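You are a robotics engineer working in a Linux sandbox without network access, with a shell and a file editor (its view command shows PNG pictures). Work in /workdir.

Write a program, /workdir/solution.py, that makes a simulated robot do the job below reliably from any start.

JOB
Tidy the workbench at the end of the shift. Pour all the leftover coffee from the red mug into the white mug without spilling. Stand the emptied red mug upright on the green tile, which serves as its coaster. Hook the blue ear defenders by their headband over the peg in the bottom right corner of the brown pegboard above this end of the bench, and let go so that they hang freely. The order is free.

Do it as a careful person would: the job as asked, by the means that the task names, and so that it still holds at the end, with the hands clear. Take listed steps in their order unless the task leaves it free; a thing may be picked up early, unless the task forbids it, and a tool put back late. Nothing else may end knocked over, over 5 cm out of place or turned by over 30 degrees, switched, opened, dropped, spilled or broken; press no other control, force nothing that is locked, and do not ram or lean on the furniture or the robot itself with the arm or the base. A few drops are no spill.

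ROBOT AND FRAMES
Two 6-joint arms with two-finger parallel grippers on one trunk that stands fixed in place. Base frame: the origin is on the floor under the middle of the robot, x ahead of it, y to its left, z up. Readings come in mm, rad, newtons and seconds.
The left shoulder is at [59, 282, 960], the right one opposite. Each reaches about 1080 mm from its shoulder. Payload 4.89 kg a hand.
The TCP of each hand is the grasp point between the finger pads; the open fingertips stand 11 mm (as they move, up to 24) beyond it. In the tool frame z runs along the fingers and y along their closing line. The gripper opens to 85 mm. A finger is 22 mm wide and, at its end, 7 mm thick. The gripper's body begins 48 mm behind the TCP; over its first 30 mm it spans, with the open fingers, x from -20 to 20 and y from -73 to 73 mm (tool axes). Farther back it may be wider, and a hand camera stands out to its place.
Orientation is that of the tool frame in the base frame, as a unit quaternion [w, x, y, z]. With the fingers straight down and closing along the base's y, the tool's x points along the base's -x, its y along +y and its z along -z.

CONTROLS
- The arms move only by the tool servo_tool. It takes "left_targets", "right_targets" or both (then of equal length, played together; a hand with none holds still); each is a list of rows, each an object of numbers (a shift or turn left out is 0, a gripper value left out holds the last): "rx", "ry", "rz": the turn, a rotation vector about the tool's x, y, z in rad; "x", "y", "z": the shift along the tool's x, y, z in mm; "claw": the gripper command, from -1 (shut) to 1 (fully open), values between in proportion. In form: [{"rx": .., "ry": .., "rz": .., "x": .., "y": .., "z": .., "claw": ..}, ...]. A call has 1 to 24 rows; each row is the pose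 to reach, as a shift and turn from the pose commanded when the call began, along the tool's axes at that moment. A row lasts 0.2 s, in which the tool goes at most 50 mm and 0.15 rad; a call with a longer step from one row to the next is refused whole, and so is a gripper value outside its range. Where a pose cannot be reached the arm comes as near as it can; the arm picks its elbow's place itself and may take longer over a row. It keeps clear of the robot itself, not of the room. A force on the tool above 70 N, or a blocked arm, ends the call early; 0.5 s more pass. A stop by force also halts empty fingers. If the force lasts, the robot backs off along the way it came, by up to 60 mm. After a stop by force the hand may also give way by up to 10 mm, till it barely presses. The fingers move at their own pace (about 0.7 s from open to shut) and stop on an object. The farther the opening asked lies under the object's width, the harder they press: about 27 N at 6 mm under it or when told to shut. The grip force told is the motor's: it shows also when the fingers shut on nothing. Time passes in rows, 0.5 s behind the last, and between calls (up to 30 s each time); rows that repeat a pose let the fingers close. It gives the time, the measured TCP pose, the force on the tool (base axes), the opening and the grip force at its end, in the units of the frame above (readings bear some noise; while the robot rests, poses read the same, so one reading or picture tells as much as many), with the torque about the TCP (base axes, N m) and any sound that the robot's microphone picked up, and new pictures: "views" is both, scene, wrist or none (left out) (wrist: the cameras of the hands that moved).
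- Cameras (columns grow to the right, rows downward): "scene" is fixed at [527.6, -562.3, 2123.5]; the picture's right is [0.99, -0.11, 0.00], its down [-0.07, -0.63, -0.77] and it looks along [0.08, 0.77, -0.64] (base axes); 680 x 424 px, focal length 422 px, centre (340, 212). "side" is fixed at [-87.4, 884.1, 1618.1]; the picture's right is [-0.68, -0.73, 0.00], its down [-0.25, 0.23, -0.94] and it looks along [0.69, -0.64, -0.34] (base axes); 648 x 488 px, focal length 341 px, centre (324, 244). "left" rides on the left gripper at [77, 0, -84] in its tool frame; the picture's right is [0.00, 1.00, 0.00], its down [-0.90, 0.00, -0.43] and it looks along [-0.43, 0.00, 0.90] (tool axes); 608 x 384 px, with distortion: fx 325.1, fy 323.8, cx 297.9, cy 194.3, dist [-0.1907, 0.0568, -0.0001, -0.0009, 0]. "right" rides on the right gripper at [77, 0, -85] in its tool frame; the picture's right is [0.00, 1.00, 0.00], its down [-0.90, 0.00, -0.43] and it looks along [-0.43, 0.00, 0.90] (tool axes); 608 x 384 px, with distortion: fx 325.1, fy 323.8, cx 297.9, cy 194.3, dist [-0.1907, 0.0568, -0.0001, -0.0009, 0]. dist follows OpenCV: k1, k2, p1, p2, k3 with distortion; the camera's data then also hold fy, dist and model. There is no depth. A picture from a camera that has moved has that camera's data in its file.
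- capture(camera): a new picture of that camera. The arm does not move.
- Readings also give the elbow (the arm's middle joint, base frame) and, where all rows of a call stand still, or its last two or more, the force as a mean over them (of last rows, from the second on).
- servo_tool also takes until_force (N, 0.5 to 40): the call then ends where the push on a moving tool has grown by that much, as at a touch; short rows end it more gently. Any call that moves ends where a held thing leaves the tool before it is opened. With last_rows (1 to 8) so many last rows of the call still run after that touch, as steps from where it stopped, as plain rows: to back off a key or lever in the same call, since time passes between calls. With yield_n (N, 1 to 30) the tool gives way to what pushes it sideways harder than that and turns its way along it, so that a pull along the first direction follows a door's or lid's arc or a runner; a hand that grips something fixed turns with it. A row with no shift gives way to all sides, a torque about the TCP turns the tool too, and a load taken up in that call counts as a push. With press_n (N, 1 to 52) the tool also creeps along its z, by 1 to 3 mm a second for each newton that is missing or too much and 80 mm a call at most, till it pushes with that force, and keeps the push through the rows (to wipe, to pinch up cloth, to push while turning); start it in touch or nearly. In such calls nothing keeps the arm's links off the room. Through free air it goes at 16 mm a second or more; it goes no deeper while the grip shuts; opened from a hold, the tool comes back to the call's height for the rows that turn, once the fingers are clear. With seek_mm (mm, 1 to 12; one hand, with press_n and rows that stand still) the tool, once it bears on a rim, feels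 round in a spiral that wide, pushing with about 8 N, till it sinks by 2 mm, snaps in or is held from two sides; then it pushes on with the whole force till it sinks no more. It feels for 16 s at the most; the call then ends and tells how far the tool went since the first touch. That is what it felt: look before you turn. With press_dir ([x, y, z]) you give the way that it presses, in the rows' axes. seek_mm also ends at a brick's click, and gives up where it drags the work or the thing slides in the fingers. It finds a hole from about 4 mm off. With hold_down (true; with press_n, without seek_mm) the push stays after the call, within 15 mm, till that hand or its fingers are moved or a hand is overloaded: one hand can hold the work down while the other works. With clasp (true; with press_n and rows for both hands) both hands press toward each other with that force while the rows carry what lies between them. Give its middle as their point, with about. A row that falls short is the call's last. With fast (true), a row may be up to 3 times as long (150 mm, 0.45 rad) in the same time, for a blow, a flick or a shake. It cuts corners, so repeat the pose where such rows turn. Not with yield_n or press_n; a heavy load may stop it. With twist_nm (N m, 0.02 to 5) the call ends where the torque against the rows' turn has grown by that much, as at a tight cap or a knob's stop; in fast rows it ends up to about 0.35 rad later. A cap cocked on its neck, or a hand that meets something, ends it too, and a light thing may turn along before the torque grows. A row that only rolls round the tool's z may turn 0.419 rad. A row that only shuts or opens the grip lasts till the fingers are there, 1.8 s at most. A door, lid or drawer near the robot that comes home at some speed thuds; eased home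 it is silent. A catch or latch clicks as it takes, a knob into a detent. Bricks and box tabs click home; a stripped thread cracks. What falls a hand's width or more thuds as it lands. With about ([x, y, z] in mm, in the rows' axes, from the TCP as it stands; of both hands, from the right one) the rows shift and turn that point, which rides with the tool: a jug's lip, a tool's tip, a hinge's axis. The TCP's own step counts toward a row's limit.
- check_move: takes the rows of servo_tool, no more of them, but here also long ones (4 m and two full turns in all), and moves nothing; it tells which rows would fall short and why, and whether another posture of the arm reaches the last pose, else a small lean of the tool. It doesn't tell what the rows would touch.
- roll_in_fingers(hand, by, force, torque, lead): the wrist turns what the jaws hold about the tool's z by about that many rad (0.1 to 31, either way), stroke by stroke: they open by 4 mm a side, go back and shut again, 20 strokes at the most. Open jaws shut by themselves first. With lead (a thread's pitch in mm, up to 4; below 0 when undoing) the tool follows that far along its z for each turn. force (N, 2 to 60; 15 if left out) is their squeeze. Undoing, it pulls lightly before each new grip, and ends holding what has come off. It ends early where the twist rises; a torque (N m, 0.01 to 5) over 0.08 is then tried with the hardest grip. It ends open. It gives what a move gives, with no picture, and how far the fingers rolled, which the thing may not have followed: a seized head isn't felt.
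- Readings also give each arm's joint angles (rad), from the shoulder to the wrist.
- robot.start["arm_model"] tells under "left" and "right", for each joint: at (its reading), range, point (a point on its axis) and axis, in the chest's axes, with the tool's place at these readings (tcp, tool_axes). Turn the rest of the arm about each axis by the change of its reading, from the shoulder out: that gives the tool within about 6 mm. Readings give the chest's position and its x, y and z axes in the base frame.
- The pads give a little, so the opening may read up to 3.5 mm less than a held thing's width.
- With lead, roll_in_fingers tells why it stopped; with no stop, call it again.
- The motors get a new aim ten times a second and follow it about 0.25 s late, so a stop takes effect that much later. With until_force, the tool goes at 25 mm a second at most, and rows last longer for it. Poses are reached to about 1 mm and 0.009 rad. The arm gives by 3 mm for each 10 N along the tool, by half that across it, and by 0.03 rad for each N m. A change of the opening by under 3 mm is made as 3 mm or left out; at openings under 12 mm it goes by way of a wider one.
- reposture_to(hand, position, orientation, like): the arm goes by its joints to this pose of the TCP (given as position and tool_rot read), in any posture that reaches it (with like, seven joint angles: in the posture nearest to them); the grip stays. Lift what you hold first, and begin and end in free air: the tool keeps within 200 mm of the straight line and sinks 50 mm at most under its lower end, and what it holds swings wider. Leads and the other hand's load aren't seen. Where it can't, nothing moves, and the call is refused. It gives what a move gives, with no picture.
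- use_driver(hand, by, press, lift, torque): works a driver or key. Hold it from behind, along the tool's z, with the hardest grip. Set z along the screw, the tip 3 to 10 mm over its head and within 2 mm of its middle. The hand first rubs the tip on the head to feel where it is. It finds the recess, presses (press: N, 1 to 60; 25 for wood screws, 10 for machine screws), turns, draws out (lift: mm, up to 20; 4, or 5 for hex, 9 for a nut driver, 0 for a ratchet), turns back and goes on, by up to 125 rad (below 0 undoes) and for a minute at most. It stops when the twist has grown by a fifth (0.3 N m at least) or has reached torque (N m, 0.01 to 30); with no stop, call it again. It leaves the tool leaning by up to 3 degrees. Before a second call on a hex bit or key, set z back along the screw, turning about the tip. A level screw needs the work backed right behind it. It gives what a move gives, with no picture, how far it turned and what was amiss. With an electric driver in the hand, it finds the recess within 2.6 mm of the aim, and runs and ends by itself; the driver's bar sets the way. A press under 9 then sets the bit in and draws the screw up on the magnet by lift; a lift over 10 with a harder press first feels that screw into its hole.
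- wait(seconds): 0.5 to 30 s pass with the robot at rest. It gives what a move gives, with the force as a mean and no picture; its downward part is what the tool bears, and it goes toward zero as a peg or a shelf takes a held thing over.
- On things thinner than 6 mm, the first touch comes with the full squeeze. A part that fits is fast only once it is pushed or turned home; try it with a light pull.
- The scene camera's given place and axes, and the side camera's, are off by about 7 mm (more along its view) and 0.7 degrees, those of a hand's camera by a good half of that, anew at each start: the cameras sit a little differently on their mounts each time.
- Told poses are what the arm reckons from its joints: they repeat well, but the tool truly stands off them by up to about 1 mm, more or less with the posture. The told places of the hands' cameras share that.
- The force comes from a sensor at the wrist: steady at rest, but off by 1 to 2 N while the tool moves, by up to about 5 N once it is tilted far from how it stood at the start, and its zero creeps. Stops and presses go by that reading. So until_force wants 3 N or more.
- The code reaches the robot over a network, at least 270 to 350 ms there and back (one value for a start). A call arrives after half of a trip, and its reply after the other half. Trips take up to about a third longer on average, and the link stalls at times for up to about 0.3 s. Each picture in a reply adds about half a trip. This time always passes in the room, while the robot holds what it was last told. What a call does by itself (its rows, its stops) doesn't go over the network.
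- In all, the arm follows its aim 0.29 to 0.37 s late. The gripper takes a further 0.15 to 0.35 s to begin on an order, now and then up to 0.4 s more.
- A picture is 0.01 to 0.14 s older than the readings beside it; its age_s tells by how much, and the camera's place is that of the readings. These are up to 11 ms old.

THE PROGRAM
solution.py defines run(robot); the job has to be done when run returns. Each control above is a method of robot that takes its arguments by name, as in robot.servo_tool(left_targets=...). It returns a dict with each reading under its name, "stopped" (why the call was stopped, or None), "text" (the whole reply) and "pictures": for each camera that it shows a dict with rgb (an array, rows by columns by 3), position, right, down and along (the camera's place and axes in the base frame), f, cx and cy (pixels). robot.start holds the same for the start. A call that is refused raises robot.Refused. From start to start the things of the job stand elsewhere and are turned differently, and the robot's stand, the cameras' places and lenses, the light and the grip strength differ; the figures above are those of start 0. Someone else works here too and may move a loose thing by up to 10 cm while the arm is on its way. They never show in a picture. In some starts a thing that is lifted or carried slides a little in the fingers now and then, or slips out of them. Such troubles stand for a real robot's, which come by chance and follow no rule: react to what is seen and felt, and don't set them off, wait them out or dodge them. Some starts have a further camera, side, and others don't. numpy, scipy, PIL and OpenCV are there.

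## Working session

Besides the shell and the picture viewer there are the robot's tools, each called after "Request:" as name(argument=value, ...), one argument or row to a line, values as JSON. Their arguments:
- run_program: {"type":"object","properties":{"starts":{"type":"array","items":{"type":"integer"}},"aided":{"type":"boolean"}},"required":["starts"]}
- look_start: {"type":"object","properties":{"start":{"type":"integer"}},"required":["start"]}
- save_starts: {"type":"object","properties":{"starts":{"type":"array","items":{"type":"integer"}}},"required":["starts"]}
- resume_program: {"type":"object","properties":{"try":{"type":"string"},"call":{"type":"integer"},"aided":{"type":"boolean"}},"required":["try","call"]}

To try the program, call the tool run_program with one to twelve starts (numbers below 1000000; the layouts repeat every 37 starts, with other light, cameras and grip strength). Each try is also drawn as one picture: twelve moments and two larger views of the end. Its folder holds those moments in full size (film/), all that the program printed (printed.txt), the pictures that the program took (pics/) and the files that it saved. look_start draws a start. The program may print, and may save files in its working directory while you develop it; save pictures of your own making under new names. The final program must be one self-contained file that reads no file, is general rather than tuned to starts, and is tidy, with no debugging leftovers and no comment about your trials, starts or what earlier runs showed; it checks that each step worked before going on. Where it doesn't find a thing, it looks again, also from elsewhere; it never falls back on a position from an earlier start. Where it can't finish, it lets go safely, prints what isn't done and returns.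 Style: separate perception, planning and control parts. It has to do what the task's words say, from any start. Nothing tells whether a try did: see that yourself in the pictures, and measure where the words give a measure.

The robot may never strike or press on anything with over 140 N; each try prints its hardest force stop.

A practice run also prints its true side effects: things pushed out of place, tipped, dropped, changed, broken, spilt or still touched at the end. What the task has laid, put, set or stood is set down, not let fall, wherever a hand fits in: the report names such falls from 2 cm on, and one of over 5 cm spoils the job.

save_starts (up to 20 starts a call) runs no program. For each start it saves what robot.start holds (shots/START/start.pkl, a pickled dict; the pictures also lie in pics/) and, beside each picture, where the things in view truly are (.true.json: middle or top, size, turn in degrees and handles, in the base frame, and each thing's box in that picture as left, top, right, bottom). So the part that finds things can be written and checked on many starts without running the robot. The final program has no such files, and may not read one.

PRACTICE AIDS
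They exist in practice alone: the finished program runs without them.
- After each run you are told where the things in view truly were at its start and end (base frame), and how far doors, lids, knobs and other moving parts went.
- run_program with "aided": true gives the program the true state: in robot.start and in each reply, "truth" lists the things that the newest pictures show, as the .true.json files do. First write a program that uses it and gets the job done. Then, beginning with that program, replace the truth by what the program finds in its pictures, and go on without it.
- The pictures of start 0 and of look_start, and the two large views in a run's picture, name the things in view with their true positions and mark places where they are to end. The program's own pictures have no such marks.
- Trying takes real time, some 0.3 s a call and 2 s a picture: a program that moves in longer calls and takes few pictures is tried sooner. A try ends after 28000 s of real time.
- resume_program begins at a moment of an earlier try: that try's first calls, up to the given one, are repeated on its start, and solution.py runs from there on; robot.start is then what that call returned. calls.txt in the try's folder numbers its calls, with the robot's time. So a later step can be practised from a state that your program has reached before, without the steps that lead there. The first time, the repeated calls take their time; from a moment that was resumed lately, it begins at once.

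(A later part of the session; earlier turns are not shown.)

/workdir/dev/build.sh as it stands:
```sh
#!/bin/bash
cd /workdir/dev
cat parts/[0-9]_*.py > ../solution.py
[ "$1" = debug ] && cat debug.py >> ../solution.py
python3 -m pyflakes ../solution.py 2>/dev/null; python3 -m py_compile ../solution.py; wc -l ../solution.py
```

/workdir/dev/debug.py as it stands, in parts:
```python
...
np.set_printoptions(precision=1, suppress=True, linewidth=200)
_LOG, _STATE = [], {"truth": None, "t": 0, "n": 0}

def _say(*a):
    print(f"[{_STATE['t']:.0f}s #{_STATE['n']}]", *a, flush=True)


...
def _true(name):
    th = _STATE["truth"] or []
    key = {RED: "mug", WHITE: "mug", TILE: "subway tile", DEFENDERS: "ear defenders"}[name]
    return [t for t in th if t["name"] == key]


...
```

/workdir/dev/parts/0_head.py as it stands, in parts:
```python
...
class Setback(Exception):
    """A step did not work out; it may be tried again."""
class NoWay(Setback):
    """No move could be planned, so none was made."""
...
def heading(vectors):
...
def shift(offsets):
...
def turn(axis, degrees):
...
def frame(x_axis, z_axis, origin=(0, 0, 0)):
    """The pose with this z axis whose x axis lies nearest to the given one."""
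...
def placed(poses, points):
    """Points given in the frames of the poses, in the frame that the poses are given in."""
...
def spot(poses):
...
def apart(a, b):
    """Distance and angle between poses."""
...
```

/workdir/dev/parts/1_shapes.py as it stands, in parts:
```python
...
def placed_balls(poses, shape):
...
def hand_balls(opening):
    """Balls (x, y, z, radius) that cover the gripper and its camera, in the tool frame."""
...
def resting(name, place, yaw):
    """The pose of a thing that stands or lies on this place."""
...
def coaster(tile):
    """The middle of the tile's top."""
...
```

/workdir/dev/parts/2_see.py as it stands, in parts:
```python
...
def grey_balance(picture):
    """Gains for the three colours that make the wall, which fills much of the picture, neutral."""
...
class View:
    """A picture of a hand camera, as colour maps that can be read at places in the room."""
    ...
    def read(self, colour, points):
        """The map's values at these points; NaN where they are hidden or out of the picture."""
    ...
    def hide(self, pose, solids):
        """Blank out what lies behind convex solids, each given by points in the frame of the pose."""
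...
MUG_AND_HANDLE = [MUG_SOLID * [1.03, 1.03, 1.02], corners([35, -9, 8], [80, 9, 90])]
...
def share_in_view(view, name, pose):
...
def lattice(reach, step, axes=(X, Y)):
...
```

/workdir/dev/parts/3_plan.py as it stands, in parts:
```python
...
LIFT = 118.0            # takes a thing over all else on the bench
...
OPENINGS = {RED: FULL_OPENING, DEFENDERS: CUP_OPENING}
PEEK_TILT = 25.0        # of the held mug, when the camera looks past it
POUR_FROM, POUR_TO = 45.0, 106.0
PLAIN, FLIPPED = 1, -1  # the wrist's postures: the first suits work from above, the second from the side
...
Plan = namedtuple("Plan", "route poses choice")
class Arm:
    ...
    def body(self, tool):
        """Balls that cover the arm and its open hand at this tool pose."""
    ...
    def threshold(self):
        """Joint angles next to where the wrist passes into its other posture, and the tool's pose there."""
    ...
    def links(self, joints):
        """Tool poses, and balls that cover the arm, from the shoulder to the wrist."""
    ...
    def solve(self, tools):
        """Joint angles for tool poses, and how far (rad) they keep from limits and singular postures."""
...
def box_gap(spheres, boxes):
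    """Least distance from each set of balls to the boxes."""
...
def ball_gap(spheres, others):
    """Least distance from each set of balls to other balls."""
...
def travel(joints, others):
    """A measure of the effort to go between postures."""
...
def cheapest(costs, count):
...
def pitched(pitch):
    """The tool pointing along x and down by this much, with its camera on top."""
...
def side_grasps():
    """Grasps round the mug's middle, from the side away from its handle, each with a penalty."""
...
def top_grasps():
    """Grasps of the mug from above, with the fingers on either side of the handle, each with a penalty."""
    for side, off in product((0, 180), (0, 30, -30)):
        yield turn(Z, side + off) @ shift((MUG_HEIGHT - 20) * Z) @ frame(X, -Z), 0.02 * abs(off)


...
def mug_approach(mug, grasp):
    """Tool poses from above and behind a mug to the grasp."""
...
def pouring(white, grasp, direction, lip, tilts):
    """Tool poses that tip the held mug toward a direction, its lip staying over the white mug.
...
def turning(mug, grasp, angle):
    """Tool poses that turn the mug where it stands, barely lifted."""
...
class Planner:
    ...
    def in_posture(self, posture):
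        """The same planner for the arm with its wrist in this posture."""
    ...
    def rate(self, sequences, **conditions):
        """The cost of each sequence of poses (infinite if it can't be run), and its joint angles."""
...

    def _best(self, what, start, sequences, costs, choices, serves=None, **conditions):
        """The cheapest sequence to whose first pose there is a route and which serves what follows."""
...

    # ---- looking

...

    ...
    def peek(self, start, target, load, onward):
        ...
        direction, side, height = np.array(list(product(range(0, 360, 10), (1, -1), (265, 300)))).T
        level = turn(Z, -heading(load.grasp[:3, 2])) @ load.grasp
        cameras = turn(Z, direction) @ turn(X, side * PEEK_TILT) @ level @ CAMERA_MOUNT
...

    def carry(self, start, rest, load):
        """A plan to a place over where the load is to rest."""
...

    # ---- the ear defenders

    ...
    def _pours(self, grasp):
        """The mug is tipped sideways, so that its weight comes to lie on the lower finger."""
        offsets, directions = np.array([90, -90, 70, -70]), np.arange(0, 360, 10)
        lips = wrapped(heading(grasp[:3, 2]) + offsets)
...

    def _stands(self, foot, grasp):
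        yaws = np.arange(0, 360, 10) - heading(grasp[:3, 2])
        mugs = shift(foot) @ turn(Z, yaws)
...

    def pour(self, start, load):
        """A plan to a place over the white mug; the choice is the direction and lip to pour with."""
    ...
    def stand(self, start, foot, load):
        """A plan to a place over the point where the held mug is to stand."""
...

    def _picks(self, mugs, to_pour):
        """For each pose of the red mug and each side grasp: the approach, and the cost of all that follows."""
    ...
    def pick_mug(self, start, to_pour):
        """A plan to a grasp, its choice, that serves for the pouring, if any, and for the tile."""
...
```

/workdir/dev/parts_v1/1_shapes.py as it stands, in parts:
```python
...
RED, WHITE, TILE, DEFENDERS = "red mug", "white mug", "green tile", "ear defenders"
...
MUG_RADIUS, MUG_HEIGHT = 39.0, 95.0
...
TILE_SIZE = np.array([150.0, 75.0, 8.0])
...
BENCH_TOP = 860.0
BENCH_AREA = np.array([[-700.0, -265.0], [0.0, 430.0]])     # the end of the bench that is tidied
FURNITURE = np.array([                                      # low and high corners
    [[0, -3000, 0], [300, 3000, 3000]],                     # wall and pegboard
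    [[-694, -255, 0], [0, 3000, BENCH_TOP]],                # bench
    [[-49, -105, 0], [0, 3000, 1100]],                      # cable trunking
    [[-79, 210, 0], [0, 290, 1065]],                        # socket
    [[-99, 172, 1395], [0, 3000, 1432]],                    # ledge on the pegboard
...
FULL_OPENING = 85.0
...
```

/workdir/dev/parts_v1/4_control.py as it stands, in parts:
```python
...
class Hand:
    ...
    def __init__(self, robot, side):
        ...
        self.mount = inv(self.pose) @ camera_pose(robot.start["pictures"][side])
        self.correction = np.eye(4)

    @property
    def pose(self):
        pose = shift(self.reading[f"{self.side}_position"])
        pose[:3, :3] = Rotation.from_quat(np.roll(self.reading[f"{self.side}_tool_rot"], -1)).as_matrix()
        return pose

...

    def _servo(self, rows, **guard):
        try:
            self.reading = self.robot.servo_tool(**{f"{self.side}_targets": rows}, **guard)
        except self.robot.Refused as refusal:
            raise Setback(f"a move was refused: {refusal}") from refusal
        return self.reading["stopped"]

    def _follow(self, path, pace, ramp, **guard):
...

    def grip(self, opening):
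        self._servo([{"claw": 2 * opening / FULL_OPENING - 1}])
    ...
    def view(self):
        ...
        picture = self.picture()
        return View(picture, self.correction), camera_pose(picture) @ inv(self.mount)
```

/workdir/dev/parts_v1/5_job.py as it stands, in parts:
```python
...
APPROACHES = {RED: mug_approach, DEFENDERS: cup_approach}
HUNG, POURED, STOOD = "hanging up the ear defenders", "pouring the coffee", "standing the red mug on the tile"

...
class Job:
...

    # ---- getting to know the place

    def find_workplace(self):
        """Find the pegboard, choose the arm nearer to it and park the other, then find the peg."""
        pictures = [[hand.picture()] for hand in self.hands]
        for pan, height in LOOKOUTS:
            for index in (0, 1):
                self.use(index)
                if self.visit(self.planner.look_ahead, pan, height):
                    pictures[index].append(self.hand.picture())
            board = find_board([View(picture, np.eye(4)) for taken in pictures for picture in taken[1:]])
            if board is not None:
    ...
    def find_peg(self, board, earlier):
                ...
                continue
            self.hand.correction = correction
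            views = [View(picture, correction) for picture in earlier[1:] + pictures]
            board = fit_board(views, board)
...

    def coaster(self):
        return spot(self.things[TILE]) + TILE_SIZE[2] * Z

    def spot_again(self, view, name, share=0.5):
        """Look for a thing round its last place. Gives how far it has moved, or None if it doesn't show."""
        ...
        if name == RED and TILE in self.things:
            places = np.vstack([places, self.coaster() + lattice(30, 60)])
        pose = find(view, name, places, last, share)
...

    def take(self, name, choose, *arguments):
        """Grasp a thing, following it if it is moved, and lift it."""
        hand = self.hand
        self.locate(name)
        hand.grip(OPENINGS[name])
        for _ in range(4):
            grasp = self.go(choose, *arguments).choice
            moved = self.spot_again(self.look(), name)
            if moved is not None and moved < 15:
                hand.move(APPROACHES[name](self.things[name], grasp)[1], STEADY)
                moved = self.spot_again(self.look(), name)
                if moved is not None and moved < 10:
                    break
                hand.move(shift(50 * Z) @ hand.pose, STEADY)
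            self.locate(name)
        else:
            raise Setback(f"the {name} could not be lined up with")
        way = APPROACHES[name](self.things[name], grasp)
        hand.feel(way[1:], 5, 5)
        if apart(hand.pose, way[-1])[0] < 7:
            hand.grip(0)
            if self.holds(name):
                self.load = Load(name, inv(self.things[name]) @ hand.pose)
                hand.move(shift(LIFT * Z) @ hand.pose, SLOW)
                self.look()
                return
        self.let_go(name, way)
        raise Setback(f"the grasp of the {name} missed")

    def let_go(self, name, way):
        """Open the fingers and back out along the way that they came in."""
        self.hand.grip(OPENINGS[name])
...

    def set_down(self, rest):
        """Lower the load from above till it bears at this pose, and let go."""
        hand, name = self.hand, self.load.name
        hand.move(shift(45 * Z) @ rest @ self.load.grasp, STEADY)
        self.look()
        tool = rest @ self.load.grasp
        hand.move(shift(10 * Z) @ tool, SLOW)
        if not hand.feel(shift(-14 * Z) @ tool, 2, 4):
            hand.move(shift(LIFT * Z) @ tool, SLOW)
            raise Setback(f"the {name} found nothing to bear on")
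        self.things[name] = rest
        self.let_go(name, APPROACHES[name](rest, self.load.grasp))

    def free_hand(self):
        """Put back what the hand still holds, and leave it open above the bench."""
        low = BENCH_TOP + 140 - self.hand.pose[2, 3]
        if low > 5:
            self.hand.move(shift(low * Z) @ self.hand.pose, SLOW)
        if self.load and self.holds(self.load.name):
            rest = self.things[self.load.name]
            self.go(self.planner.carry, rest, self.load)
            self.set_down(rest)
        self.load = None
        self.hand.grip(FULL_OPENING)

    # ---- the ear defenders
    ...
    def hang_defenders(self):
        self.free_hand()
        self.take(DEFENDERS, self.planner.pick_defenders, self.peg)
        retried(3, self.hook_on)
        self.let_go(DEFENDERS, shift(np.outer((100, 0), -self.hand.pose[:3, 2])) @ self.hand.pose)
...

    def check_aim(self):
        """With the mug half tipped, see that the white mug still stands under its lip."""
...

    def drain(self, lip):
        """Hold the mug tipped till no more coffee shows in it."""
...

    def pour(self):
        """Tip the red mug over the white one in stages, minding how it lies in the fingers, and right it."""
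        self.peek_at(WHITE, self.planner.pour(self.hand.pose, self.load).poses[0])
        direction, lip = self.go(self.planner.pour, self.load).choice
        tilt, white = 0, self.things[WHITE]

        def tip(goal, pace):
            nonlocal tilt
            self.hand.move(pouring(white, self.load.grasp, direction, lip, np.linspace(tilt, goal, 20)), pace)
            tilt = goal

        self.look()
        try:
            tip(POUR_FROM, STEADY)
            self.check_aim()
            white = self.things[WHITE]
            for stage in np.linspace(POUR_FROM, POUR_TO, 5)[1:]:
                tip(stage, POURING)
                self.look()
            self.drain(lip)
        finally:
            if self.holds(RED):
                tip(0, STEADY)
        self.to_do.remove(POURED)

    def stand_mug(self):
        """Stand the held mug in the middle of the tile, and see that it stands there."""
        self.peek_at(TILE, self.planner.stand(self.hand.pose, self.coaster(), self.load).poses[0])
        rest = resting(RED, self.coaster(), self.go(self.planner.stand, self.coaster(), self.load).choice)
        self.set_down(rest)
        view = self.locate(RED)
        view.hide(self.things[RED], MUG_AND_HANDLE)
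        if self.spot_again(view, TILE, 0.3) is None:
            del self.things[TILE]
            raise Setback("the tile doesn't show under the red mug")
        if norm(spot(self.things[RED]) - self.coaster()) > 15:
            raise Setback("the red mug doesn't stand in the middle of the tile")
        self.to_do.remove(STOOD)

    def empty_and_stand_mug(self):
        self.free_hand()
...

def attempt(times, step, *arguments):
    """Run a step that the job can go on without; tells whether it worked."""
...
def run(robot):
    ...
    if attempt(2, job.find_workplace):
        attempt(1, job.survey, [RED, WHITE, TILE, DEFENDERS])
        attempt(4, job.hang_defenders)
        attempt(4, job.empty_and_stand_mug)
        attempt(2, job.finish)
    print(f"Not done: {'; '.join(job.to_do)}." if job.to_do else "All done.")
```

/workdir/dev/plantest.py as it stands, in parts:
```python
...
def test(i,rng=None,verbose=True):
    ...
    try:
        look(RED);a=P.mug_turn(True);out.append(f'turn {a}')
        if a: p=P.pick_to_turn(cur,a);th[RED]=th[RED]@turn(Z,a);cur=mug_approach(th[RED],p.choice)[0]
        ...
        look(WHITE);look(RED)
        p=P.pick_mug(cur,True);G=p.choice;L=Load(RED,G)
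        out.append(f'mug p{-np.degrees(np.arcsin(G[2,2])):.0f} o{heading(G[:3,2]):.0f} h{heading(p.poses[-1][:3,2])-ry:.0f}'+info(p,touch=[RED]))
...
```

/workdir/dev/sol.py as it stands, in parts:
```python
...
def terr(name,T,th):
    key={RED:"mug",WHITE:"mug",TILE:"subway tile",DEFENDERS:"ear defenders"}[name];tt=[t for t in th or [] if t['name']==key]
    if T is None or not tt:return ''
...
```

```bash
cd /workdir/dev; cat > t4.py <<'E'
from plantest import *
P,th,peg,room,_=setup(8);del th[DEFENDERS];F=P.in_posture(FLIPPED);ry=heading(room[:3,0])
G=list(side_grasps())[0][0];L=Load(RED,G)
print(spot(inv(room)@th[TILE]),spot(th[TILE]),spot(th[WHITE]))
for h in range(0,50,5):
  m=resting(RED,coaster(th[TILE]),h+ry)
  for T in(shift(LIFT*Z)@m@G,m@G):
    j,s=F.arm.solve(T[None]);arm=F.arm.links(j)[1];hand=placed_balls(T[None],hand_balls(85));body=np.concatenate([arm,hand],1);mv=np.concatenate([arm[:,5:],hand],1)
    b=body.copy();b[...,:3]=placed(inv(room),b[...,:3])
    print(h,s.round(2).tolist(),ball_gap(hand,arm[:,:12]),ball_gap(arm[:,14:],arm[:,:5]),box_gap(mv,TRUNK)-15,[ball_gap(mv,placed_balls(th[n],SOLIDS[n])) for n in(WHITE,ROLL)],np.array([box_gap(b,f[None])[0]-15 for f in FURNITURE]).round(),ball_gap(mv,F.other_arm))
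E
python3 t4.py
```

```text
[-354.4 -190.1  860. ] [ 554. -396.  860.] [ 643.5 -230.9  860. ]
0 [0.37] [-12.6] [200.5] [257.5] [array([110.4]), array([167.6])] [325. 132. 278. 420. 495. 554.  48. 183. 543. 791.] [465.8]
0 [0.37] [-12.6] [198.3] [236.] [array([66.]), array([110.2])] [325.  14. 278. 420. 546. 607.  36. 184. 541. 791.] [460.9]
5 [0.45] [5.7] [192.1] [260.] [array([111.8]), array([169.1])] [321. 132. 282. 422. 500. 560.  30. 180. 546. 818.] [472.1]
5 [0.45] [5.7] [182.6] [225.] [array([71.1]), array([112.3])] [321.  14. 282. 422. 562. 623.  26. 179. 545. 818.] [468.7]
10 [0.52] [25.4] [183.6] [257.8] [array([113.8]), array([170.9])] [317. 132. 286. 425. 503. 563.  18. 173. 549. 828.] [480.8]
10 [0.52] [25.4] [167.3] [215.4] [array([74.1]), array([114.8])] [317.  14. 286. 425. 565. 626.  10. 174. 548. 828.] [478.9]
15 [0.53] [45.7] [172.9] [257.7] [array([116.2]), array([173.])] [313. 132. 290. 428. 506. 566.  -4. 168. 553. 831.] [490.6]
15 [0.53] [45.7] [152.8] [207.1] [array([77.5]), array([117.6])] [313.  14. 290. 428. 568. 629.  -4. 167. 552. 831.] [490.2]
20 [0.5] [66.3] [160.1] [260.8] [array([119.]), array([175.3])] [309. 132. 287. 431. 509. 569. -26. 158. 557. 835.] [502.4]
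20 [0.5] [66.3] [139.4] [200.2] [array([81.4]), array([120.7])] [309.  14. 287. 431. 570. 632. -27. 158. 556. 835.] [503.2]
25 [0.48] [86.8] [148.7] [256.8] [array([119.7]), array([177.8])] [305. 132. 283. 435. 511. 572. -37. 147. 561. 840.] [515.7]
25 [0.48] [86.8] [127.5] [194.6] [array([85.7]), array([124.1])] [305.  14. 283. 435. 572. 634. -38. 146. 560. 840.] [518.]
30 [0.46] [98.7] [139.1] [249.7] [array([120.1]), array([180.4])] [302. 132. 279. 438. 513. 574. -39. 133. 562. 842.] [507.4]
30 [0.46] [98.7] [117.5] [190.3] [array([90.4]), array([127.7])] [302.  14. 279. 438. 574. 636. -40. 133. 562. 842.] [534.5]
35 [0.44] [110.2] [131.7] [240.8] [array([120.9]), array([183.2])] [299. 132. 275. 442. 515. 576. -42. 118. 564. 844.] [498.]
35 [0.44] [110.2] [108.6] [187.2] [array([92.9]), array([131.4])] [299.  14. 275. 442. 576. 637. -43. 117. 564. 844.] [533.4]
40 [0.43] [120.9] [126.6] [231.8] [array([122.1]), array([186.2])] [296. 127. 271. 446. 516. 577. -46. 100. 567. 846.] [488.6]
40 [0.43] [120.9] [101.7] [185.4] [array([94.4]), array([135.2])] [296.  14. 271. 446. 577. 639. -47. 100. 566. 846.] [531.1]
45 [0.42] [130.6] [124.1] [224.2] [array([123.7]), array([189.2])] [293. 122. 268. 450. 517. 578. -52.  83. 569. 849.] [481.1]
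45 [0.42] [130.6] [98.7] [184.8] [array([96.3]), array([139.2])] [293.  14. 268. 450. 578. 640. -54.  82. 569. 849.] [530.8]
```

```bash
cd /workdir/dev; cat > ed_.py <<'E'
def edit(p,*pairs):
    s=open(p).read()
    for a,b in pairs:
        assert s.count(a)==1,(p,a,s.count(a))
        s=s.replace(a,b)
    open(p,'w').write(s)
def between(p,a,b,new):
    s=open(p).read();assert s.count(a)==1,(p,a,s.count(a));i=s.index(a);j=s.index(b,i) if b else len(s);open(p,'w').write(s[:i]+new+s[j:])
S,V,P,C,J=['parts/'+x+'.py' for x in('1_shapes','2_see','3_plan','4_control','5_job')]
E
python3 - <<'E'
from ed_ import *
edit(P,("shift((MUG_HEIGHT - 20) * Z) @ frame(X, -Z)","shift((MUG_HEIGHT - 32) * Z) @ frame(X, -Z)"),
("yaws = np.arange(0, 360, 10) - heading(grasp[:3, 2])","yaws = np.arange(0, 360, 4) - heading(grasp[:3, 1])"),
("level = turn(Z, -heading(load.grasp[:3, 2])) @ load.grasp","level = turn(Z, -90 - heading(load.grasp[:3, 1])) @ load.grasp"),
("offsets, directions = np.array([90, -90, 70, -70]), np.arange(0, 360, 10)","offsets, directions = np.array([90, -90, 70, -70]), np.arange(0, 360, 8)"))
between(P,"    def carry(self","    # ---- the ear defenders",'''    def put_back(self, start, load):
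        """A plan to a place over a free pose of rest, its choice, at or near where the load was taken."""
        offsets = lattice(80, 40)
        rests = shift(offsets) @ self.things[load.name]
        places = spot(inv(self.room) @ rests)[:, :2]
        astray = ((places < BENCH_AREA[0] + 90) | (places > BENCH_AREA[1] - 90)).any(1) & offsets.any(1)
        down = shift(np.outer((LIFT, 60, 0), Z)) @ (rests @ load.grasp)[:, None]
        conditions = dict(load=load, opening=OPENINGS[load.name])
        costs = self.rate(down, touch=[load.name], **conditions)[0] + np.where(astray, np.inf, norm(offsets, axis=1))
        return self._best(f"put the {load.name} back", start, down, costs, rests, **conditions)

''')
between(P,"    def _picks(self",None,'''    def _side_picks(self, mugs):
        """For each pose of the red mug and each side grasp: the approach, and the cost of all that follows.

        A grasp that doesn't reach the tile is dear but will do, as the mug can be taken anew.
        """
        grasps, penalties = zip(*side_grasps())
        sequences = mug_approach(mugs[:, None], np.stack(grasps))
        lifted = np.concatenate([sequences, shift(LIFT * Z) @ sequences[:, :, -1:]], 2)
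        costs, joints = self.rate(lifted.reshape(-1, 5, 4, 4), touch=[RED])
        costs, joints = costs.reshape(len(mugs), -1) + penalties, joints[:, -1].reshape(len(mugs), -1, 6)
        for index in np.flatnonzero(np.isfinite(costs).any(0)):
            pours, pour_costs, _ = self._pours(grasps[index])
            ways = travel(joints[:, index, None], self.arm.solve(pours[:, 0])[0])
            stand_cost = self._stands(coaster(self.things[TILE]), grasps[index])[1].min()
            costs[:, index] += (ways + pour_costs).min(1) + min(stand_cost, 8)
        return sequences, costs, grasps

    def _top_picks(self, cost_to_follow):
        grasps, penalties = zip(*top_grasps())
        sequences = mug_approach(self.things[RED], np.stack(grasps))
        costs = self.rate(sequences, touch=[RED])[0] + penalties
        return sequences, costs + [cost_to_follow(grasp) for grasp in grasps], grasps

    def _turn_picks(self, angle):
        return self._top_picks(lambda grasp: self.rate(
            turning(self.things[RED], grasp, angle)[None], load=Load(RED, grasp), touch=[RED])[0][0])

    def mug_turn(self):
        """The angle by which the red mug has to be turned before it can be taken from the side."""
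        angles = np.arange(-220, 221, 5)
        costs = self.in_posture(FLIPPED)._side_picks(self.things[RED] @ turn(Z, angles))[1].min(1)
        costs = np.max([costs, np.roll(costs, 1), np.roll(costs, -1)], axis=0).clip(max=costs + 4)
        costs += 2 * (angles != 0) + 0.006 * abs(angles)
        for angle in angles[cheapest(costs, 30)]:
            if angle == 0 or np.isfinite(self._turn_picks(angle)[1]).any():
                return angle
        raise NoWay("there is no clear way to take the red mug")

    def pick_to_turn(self, start, angle):
        """A plan to a grasp from above, its choice, with which the red mug can be turned by this angle."""
        return self._best("the red mug", start, *self._turn_picks(angle))

    def pick_to_pour(self, start):
        """A plan to a grasp from the side, its choice, with which the red mug can be poured."""
        sequences, costs, grasps = self._side_picks(self.things[RED][None])
        return self._best("the red mug", start, sequences[0], costs[0], grasps)

    def pick_to_stand(self, start):
        """A plan to a grasp from above, its choice, with which the red mug can be stood on the tile."""
        foot = coaster(self.things[TILE])
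        return self._best("the red mug", start, *self._top_picks(lambda grasp: self._stands(foot, grasp)[1].min()))


''')
between(P,"    def _best(self","    # ---- looking",'''    def _best(self, what, start, sequences, costs, choices, **conditions):
        """The cheapest sequence to whose first pose there is a route."""
        costs = costs + travel(self.arm.solve(sequences[:, 0])[0], self.arm.solve(start[None])[0])
        for index in cheapest(costs, 6):
            route = self.route(start, sequences[index, 0], **conditions)
            if route is not None:
                return Plan(route, sequences[index], choices[index])
        raise NoWay(f"there is no clear way to {what}")

''')
edit(C,("        self.correction = np.eye(4)\n","        self.correction, self.gains = np.eye(4), None\n"),
("View(picture, self.correction), camera","View(picture, self.correction, self.gains), camera"),
('''    def _servo(self, rows, **guard):
        try:
            self.reading = self.robot.servo_tool(**{f"{self.side}_targets": rows}, **guard)
        except self.robot.Refused as refusal:
            raise Setback(f"a move was refused: {refusal}") from refusal
        return self.reading["stopped"]
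''','''    def _order(self, control, **arguments):
        try:
            self.reading = control(**arguments)
        except self.robot.Refused as refusal:
            raise Setback(f"a move was refused: {refusal}") from refusal
        return self.reading["stopped"]

    def _servo(self, rows, **guard):
        return self._order(self.robot.servo_tool, **{f"{self.side}_targets": rows}, **guard)
'''),
('''    def _order(self''','''    @property
    def posture(self):
        return PLAIN if self.reading[f"{self.side}_joint angles"][5] > 0 else FLIPPED

    def _order(self'''),
('''    def grip(self''','''    def reposture(self, joints, pose):
        """Go by the joints to a pose, in the posture nearest to these angles."""
        quaternion = np.roll(Rotation.from_matrix(pose[:3, :3]).as_quat(), 1)
        self._order(self.robot.reposture_to, hand=self.side, position=spot(pose).tolist(),
                    orientation=quaternion.tolist(), like=np.insert(joints, 2, 0).tolist())

    def grip(self'''))
edit(J,("View(picture, np.eye(4)) for taken","View(picture) for taken"),
("            self.hand.correction = correction\n","            self.hand.correction, self.hand.gains = correction, grey_balance(pictures[0])\n"),
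('''        pictures = [[hand.picture()] for hand in self.hands]
''','''        pictures = [[hand.picture()] for hand in self.hands]
        for planner in self.planners:
            planner.room = None
'''),
('''    # ---- getting to know the place
''','''    def set_posture(self, posture):
        """Bring the wrist into this posture, high above the bench."""
        if self.hand.posture != posture:
            self.go(self.planner.approach_flip)
            self.hand.reposture(*self.planner.in_posture(posture).arm.threshold())
            self.planner = self.planner.in_posture(self.hand.posture)
        if self.hand.posture != posture:
            raise Setback("the wrist did not change its posture")

    # ---- getting to know the place
'''),
('''    def coaster(self):
        return spot(self.things[TILE]) + TILE_SIZE[2] * Z

''',''),
("self.coaster() + lattice(30, 60)","coaster(self.things[TILE]) + lattice(30, 60)"),
("HUNG, POURED,","HIGHEST_GRASP = 66.0    # on the red mug; if it has slid farther, it is taken anew before pouring\nHUNG, POURED,"))
between(J,"    def take(self","    def let_go",'''    def take(self, name, choose, *arguments):
        """Grasp a thing that has just been located, following it if it is moved."""
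        hand = self.hand
        hand.grip(OPENINGS[name])
        for _ in range(4):
            grasp = self.go(choose, *arguments).choice
            moved = self.spot_again(self.look(), name)
            if moved is not None and moved < 15:
                hand.move(APPROACHES[name](self.things[name], grasp)[1], STEADY)
                moved = self.spot_again(self.look(), name)
                if moved is not None and moved < 10:
                    break
                hand.move(shift(50 * Z) @ hand.pose, STEADY)
            self.locate(name)
        else:
            raise Setback(f"the {name} could not be lined up with")
        way = APPROACHES[name](self.things[name], grasp)
        hand.feel(way[1:], 5, 5)
        if apart(hand.pose, way[-1])[0] < 7:
            hand.grip(0)
            if self.holds(name):
                self.load = Load(name, inv(self.things[name]) @ hand.pose)
                return
        self.let_go(name, way)
        raise Setback(f"the grasp of the {name} missed")

    def lift(self):
        self.hand.move(shift(LIFT * Z) @ self.hand.pose, SLOW)
        self.look()

''')
between(J,"    def set_down(self","    # ---- the ear defenders",'''    def set_down(self, rest):
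        """Lower the load from above till it bears at this pose, and let go."""
        hand, name = self.hand, self.load.name
        hand.move(shift(45 * Z) @ rest @ self.load.grasp, STEADY)
        self.look()
        tool = rest @ self.load.grasp
        hand.move(shift(18 * Z) @ tool, SLOW)
        if not hand.feel(shift(-14 * Z) @ tool, 2.5, 4):
            hand.move(shift(LIFT * Z) @ tool, SLOW)
            raise Setback(f"the {name} found nothing to bear on")
        self.things[name] = rest
        self.let_go(name, APPROACHES[name](rest, self.load.grasp))

    def free_hand(self):
        """Put back what the hand still holds, and leave it open above the bench."""
        low = BENCH_TOP + 140 - self.hand.pose[2, 3]
        if low > 5:
            self.hand.move(shift(low * Z) @ self.hand.pose, SLOW)
        if self.load and self.holds(self.load.name):
            self.set_down(self.go(self.planner.put_back, self.load).choice)
        self.load = None
        if self.hand.opening < FULL_OPENING - 3:
            self.hand.grip(FULL_OPENING)

''')
edit(J,('''        self.take(DEFENDERS, self.planner.pick_defenders, self.peg)
''','''        self.locate(DEFENDERS)
        self.take(DEFENDERS, self.planner.pick_defenders, self.peg)
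        self.lift()
'''),
("attempt(1, job.survey, [RED, WHITE, TILE, DEFENDERS])","attempt(1, job.survey, [RED, WHITE, TILE, DEFENDERS, ROLL])"),
("attempt(2, job.finish)","attempt(2, job.free_hand)"))
between(J,"    def check_aim(self","    def drain",'''    def turn_mug(self):
        """Turn the red mug where it stands, if its handle is in the way of a grasp from the side."""
        angle = self.planner.mug_turn()
        if angle:
            self.take(RED, self.planner.pick_to_turn, angle)
            self.hand.move(turning(self.things[RED], self.load.grasp, angle), STEADY)
            self.hand.feel(shift(-8 * Z) @ self.hand.pose, 2, 4)
            self.things[RED] = self.things[RED] @ turn(Z, angle)
            self.let_go(RED, mug_approach(self.things[RED], self.load.grasp))

    def check_aim(self):
        """With the mug half tipped, see that the white mug still stands under its lip."""
        view, aimed_at = self.look(), self.things[WHITE]
        if self.spot_again(view, WHITE) is None and share_in_view(view, WHITE, aimed_at) > 0.65:
            raise Setback("the white mug is no longer under the lip")
        if norm(spot(self.things[WHITE]) - spot(aimed_at)) > 20:
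            raise Setback("the white mug has been moved")

''')
between(J,"    def pour(self","def attempt",'''    def pour(self):
        """Tip the red mug over the white one in stages, minding how it lies in the fingers, and right it."""
        self.peek_at(WHITE, self.planner.pour(self.hand.pose, self.load).poses[0])
        if self.load.grasp[2, 3] > HIGHEST_GRASP:
            raise Setback("the red mug has slid too far in the fingers")
        direction, lip = self.go(self.planner.pour, self.load).choice
        tilt, white = PEEK_TILT, self.things[WHITE]

        def tip(goal, pace):
            nonlocal tilt
            self.hand.move(pouring(white, self.load.grasp, direction, lip, np.linspace(tilt, goal, 20)), pace)
            tilt = goal

        try:
            self.check_aim()
            for stage in np.linspace(POUR_FROM, POUR_TO, 5):
                tip(stage, POURING)
                self.look()
            self.drain(lip)
        finally:
            if self.holds(RED):
                tip(PEEK_TILT, STEADY)
        self.to_do.remove(POURED)

    def stand_mug(self):
        """Stand the held mug in the middle of the tile, and see that it stands there."""
        self.peek_at(TILE, self.planner.stand(self.hand.pose, coaster(self.things[TILE]), self.load).poses[0])
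        foot = coaster(self.things[TILE])
        self.set_down(resting(RED, foot, self.go(self.planner.stand, foot, self.load).choice))
        view = self.locate(RED)
        view.hide(self.things[RED], MUG_AND_HANDLE)
        if self.spot_again(view, TILE, 0.3) is None:
            del self.things[TILE]
            raise Setback("the tile doesn't show under the red mug")
        if norm(spot(self.things[RED]) - coaster(self.things[TILE])) > 15:
            raise Setback("the red mug doesn't stand in the middle of the tile")
        self.to_do.remove(STOOD)

    def empty_and_stand_mug(self):
        self.free_hand()
        self.set_posture(PLAIN)
        if TILE not in self.things:
            self.survey([TILE])
        self.locate(WHITE)
        self.locate(RED)
        if POURED in self.to_do:
            self.turn_mug()
            self.set_posture(FLIPPED)
            self.locate(RED)
            self.take(RED, self.planner.pick_to_pour)
            self.lift()
            self.pour()
        else:
            self.take(RED, self.planner.pick_to_stand)
            self.lift()
        self.stand_mug()


''')
edit('plantest.py',("P.mug_turn(True)","P.mug_turn()"),("P.pick_mug(cur,True)","P.pick_to_pour(cur)"),("        look(RED);a=","        look(RED);P.pick_to_stand(cur);a="))
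edit('debug.py',('''key = {RED: "mug", WHITE: "mug", TILE: "subway tile", DEFENDERS: "ear defenders"}[name]''','''key = {RED: "mug", WHITE: "mug", TILE: "subway tile", DEFENDERS: "ear defenders"}.get(name)'''),
('''    print(f"[{_STATE['t']:.0f}s #{_STATE['n']}]", *a, flush=True)''','''    _print(f"[{_STATE['t']:.0f}s #{_STATE['n']}]", *a, file=_OUT, flush=True)


def print(*a):
    _say("PRINT", *a)
    _print(f"[{_STATE['t']:.0f}s #{_STATE['n']}]", *a)'''),
('''_LOG, _STATE =''','''import builtins
_print, _OUT = builtins.print, open("trace.txt", "w")
_LOG, _STATE ='''))
edit('sol.py',('DEFENDERS:"ear defenders"}[name]','DEFENDERS:"ear defenders"}.get(name)'))
E
python3 - <<'E'
from sol import *
print(heading(pitched(20)[:3,1]))
E
./build.sh debug; export OMP_NUM_THREADS=1; (python3 plantest.py all 0 > /tmp/a.txt 2>&1 & python3 plantest.py all 1 > /tmp/b.txt 2>&1; wait); sort -n /tmp/a.txt /tmp/b.txt | cut -c1-150
```

```text
-90.0
1719 ../solution.py
                                                                                            ~~~~^^^
                                                                                            ~~~~^^^
                ~~~~~~~~~~^^^^^^
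                ~~~~~~~~~~^^^^^^
    for i in(range(int(sys.argv[2]),37,2) if sys.argv[1]=='all' else map(int,sys.argv[1:])):test(i)
    for i in(range(int(sys.argv[2]),37,2) if sys.argv[1]=='all' else map(int,sys.argv[1:])):test(i)
    look(RED);a=P.mug_turn(True);out.append(f'turn {a}')
    look(RED);a=P.mug_turn(True);out.append(f'turn {a}')
  File "/workdir/dev/plantest.py", line 24, in test
  File "/workdir/dev/plantest.py", line 24, in test
  File "/workdir/dev/plantest.py", line 44, in <module>
  File "/workdir/dev/plantest.py", line 44, in <module>
Traceback (most recent call last):
Traceback (most recent call last):
TypeError: Planner.mug_turn() takes 1 positional argument but 2 were given
TypeError: Planner.mug_turn() takes 1 positional argument but 2 were givenTraceback (most recent call last):
  File "<stdin>", line 112, in <module>
  File "/workdir/dev/ed_.py", line 4, in edit
    assert s.count(a)==1,(p,a,s.count(a))
           ^^^^^^^^^^^^^
AssertionError: ('parts/5_job.py', 'HUNG, POURED,', 2)
```

```bash
cd /workdir/dev; wc -l parts/*.py; cat parts/0_head.py parts/1_shapes.py
```

```text
  109 parts/0_head.py
   97 parts/1_shapes.py
  478 parts/2_see.py
  442 parts/3_plan.py
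  105 parts/4_control.py
  379 parts/5_job.py
 1610 total
"""Tidy the workbench: hang up the ear defenders, pour the coffee, stand the red mug on its tile.

The parts, in order: geometry, shapes of the robot and the things, perception, planning, control
and the job itself. Lengths are in mm and angles in degrees, except joint angles and rotation
vectors (rad). A pose is a 4 x 4 matrix, in the base frame unless said otherwise.
"""
from collections import namedtuple
from copy import copy
from itertools import combinations, product

import cv2
import numpy as np
from numpy.linalg import inv, norm
from scipy.spatial.transform import Rotation, Slerp


class Setback(Exception):
    """A step did not work out; it may be tried again."""


class NoWay(Setback):
    """No move could be planned, so none was made."""


# ======================================================================================
# Geometry
# ======================================================================================

X, Y, Z = np.eye(3)


def unit(vectors):
    return vectors / (norm(vectors, axis=-1, keepdims=True) + 1e-12)


def dot(a, b):
    return (a * b).sum(-1)


def outward(degrees):
    """Level unit vectors with these headings."""
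    angle = np.radians(degrees)
    return np.stack([np.cos(angle), np.sin(angle), np.zeros_like(angle)], -1)


def heading(vectors):
    return np.degrees(np.arctan2(vectors[..., 1], vectors[..., 0]))


def wrapped(degrees):
    return (degrees + 180) % 360 - 180


def shift(offsets):
    offsets = np.asarray(offsets, float)
    poses = np.tile(np.eye(4), offsets.shape[:-1] + (1, 1))
    poses[..., :3, 3] = offsets
    return poses


def spin(rotvecs):
    poses = shift(np.zeros_like(rotvecs))
    matrices = Rotation.from_rotvec(rotvecs.reshape(-1, 3)).as_matrix()
    poses[..., :3, :3] = matrices.reshape(rotvecs.shape[:-1] + (3, 3))
    return poses


def turn(axis, degrees):
    return spin(np.radians(degrees)[..., None] * axis)


def frame(x_axis, z_axis, origin=(0, 0, 0)):
    """The pose with this z axis whose x axis lies nearest to the given one."""
    z_axis = unit(np.asarray(z_axis, float))
    y_axis = unit(np.cross(z_axis, x_axis))
    poses = shift(np.zeros_like(y_axis) + origin)
    poses[..., :3, 0], poses[..., :3, 1], poses[..., :3, 2] = np.cross(y_axis, z_axis), y_axis, z_axis
    return poses


def placed(poses, points):
    """Points given in the frames of the poses, in the frame that the poses are given in."""
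    return np.atleast_2d(points) @ poses[..., :3, :3].swapaxes(-1, -2) + poses[..., None, :3, 3]


def spot(poses):
    return poses[..., :3, 3]


def rotvec(poses):
    return Rotation.from_matrix(poses[..., :3, :3]).as_rotvec()


def apart(a, b):
    """Distance and angle between poses."""
    return norm(spot(a) - spot(b), axis=-1), np.degrees(norm(rotvec(inv(a) @ b), axis=-1))


def between(a, b, shares):
    """Poses on the straight way from a to b."""
    poses = a @ spin(shares[:, None] * rotvec(inv(a) @ b))
    poses[:, :3, 3] = spot(a) + shares[:, None] * (spot(b) - spot(a))
    return poses


def corners(low, high):
    return np.array(list(product(*zip(low, high))), float)


# ======================================================================================
# Shapes of the robot, the workplace and the things
# ======================================================================================

RED, WHITE, TILE, DEFENDERS, ROLL = "red mug", "white mug", "green tile", "ear defenders", "tape roll"

# A mug's frame: origin in the middle of its foot, x toward the handle, z up.
MUG_RADIUS, MUG_HEIGHT = 39.0, 95.0
ROLL_RADIUS, ROLL_HEIGHT = 64.0, 45.0
# The tile's frame: origin in the middle of its underside, x along its length.
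TILE_SIZE = np.array([150.0, 75.0, 8.0])
# The ear defenders' frame: origin between the cups, x from cup to cup, y toward the headband.
CUP_AXES = np.array([49.0, 41.0])       # half length and half width of a cup
CUP_MIDDLE = 35.5                       # from the origin to the middle of a cup
BAND_APEX, BAND_RADIUS = 137.0, 51.0    # of the headband's inner face
BAND_DROOP = 9.5                        # slope toward the headband where they lie flat
# The peg's frame: origin on the board at the height of the prongs, x into the wall, z up.
PLATE_SIZE = np.array([35.0, 28.0])     # the peg's back plate
PRONG_DROP = 5.0                        # from the plate's middle down to the top of the prongs
PRONG_REACH, PRONG_TIP = 51.0, 20.0     # how far the prongs stand out and their tips stand up

# The room's frame: origin on the floor under the pegboard's bottom right corner, x into the wall.
BENCH_TOP = 860.0
BENCH_AREA = np.array([[-700.0, -265.0], [0.0, 430.0]])     # the end of the bench that is tidied
FURNITURE = np.array([                                      # low and high corners
    [[0, -3000, 0], [300, 3000, 3000]],                     # wall and pegboard
    [[-694, -255, 0], [0, 3000, BENCH_TOP]],                # bench
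    [[-49, -105, 0], [0, 3000, 1100]],                      # cable trunking
    [[-79, 210, 0], [0, 290, 1065]],                        # socket
    [[-99, 172, 1395], [0, 3000, 1432]],                    # ledge on the pegboard
    [[-74, 215, 1432], [0, 3000, 3000]],                    # tools on the pegboard
    [[-424, -3000, 0], [0, -370, 1205]],                    # rack
    [[-424, -3000, 0], [0, -620, 3000]],                    # what stands on and hangs over it
    [[-380, 440, 0], [-130, 660, 1010]],                    # the next work place
    [[-640, 720, 0], [0, 3000, 1700]],                      # machines
], float)
PEG_SPACE = np.array([[[-60, 40, 1580], [0, 120, 1640]]], float)
BENCH_CLUTTER = np.array([[[-694, -255, 0], [0, 3000, BENCH_TOP + MUG_HEIGHT - 10]]], float)
TRUNK = np.array([[[-200, -560, 0], [145, 560, 810]], [[-150, -90, 0], [70, 90, 1900]]], float)

# The hand camera's frame in the tool frame: x to the picture's right, y down, z along the view.
CAMERA_MOUNT = frame(Y, [-0.43, 0, 0.9028], [76.7, 0, -84.7])
FULL_OPENING = 85.0


def balls(radius, centres):
    centres = np.reshape(centres, (-1, 3))
    return np.c_[centres, np.full(len(centres), radius)]


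def placed_balls(poses, shape):
    centres = placed(poses, shape[:, :3])
    return np.concatenate([centres, np.zeros_like(centres[..., :1]) + shape[:, 3:]], -1)


def hand_balls(opening):
    """Balls (x, y, z, radius) that cover the gripper and its camera, in the tool frame."""
    half = opening / 2
    finger = np.vstack([balls(11, [[0, half + 4, 8], [0, half + 6, -10]]),
                        balls(17, [0, half + 14, -28]), balls(22, [0, half / 2 + 31, -52])])
    return np.vstack([finger, finger * [1, -1, 1, 1], balls(43, [[0, 0, -92], [0, 0, -135]]),
                      balls(32, [85, 0, -96]), balls(24, [55, 0, -112]), balls(14, [[-45, 0, -82], [-45, 0, -106]])])


MUG_BALLS = np.vstack([
    balls(39, [40 * Z, 56 * Z]),
    balls(11, 30 * outward(np.arange(0, 360, 30)) + 85 * Z),
    balls(11, 28 * outward(np.arange(0, 360, 45)) + 11 * Z),
    balls(10, [[50, 0, 77], [63, 0, 71], [69, 0, 57], [67, 0, 42], [59, 0, 29], [48, 0, 21]])])
BAND_ARC = outward(np.linspace(-10, 190, 9)) * (BAND_RADIUS + 3) + (BAND_APEX - BAND_RADIUS) * Y
DEFENDER_BALLS = np.vstack([
    balls(41, [[x, y, 0] for x in (-22, 22) for y in (-10, 10)]),
    balls(20, [[x, y, z] for x in (-42, 42) for y, z in ((-27, 0), (27, 0), (0, -20), (0, 20))]),
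    balls(18, BAND_ARC)])
ROLL_BALLS = balls(22, (ROLL_RADIUS - 15) * outward(np.arange(0, 360, 24)) + (ROLL_HEIGHT - 15) * Z)
SOLIDS = {RED: MUG_BALLS, WHITE: MUG_BALLS, DEFENDERS: DEFENDER_BALLS, ROLL: ROLL_BALLS}

# A thing in the hand; grasp is the tool's pose in the thing's frame.
Load = namedtuple("Load", "name grasp")


def resting(name, place, yaw):
    """The pose of a thing that stands or lies on this place."""
    pose = shift(place) @ turn(Z, yaw)
    return pose @ shift(CUP_AXES[1] * Z) @ turn(X, -BAND_DROOP) if name == DEFENDERS else pose


def coaster(tile):
    """The middle of the tile's top."""
    return spot(tile) + TILE_SIZE[2] * Z


def hanging(peg):
    """The pose of the ear defenders that hang on the peg, their cups lying against the board."""
    return peg @ shift([-CUP_AXES[1], 0, -BAND_APEX]) @ turn(Y, 6) @ frame(-Y, -X)
```

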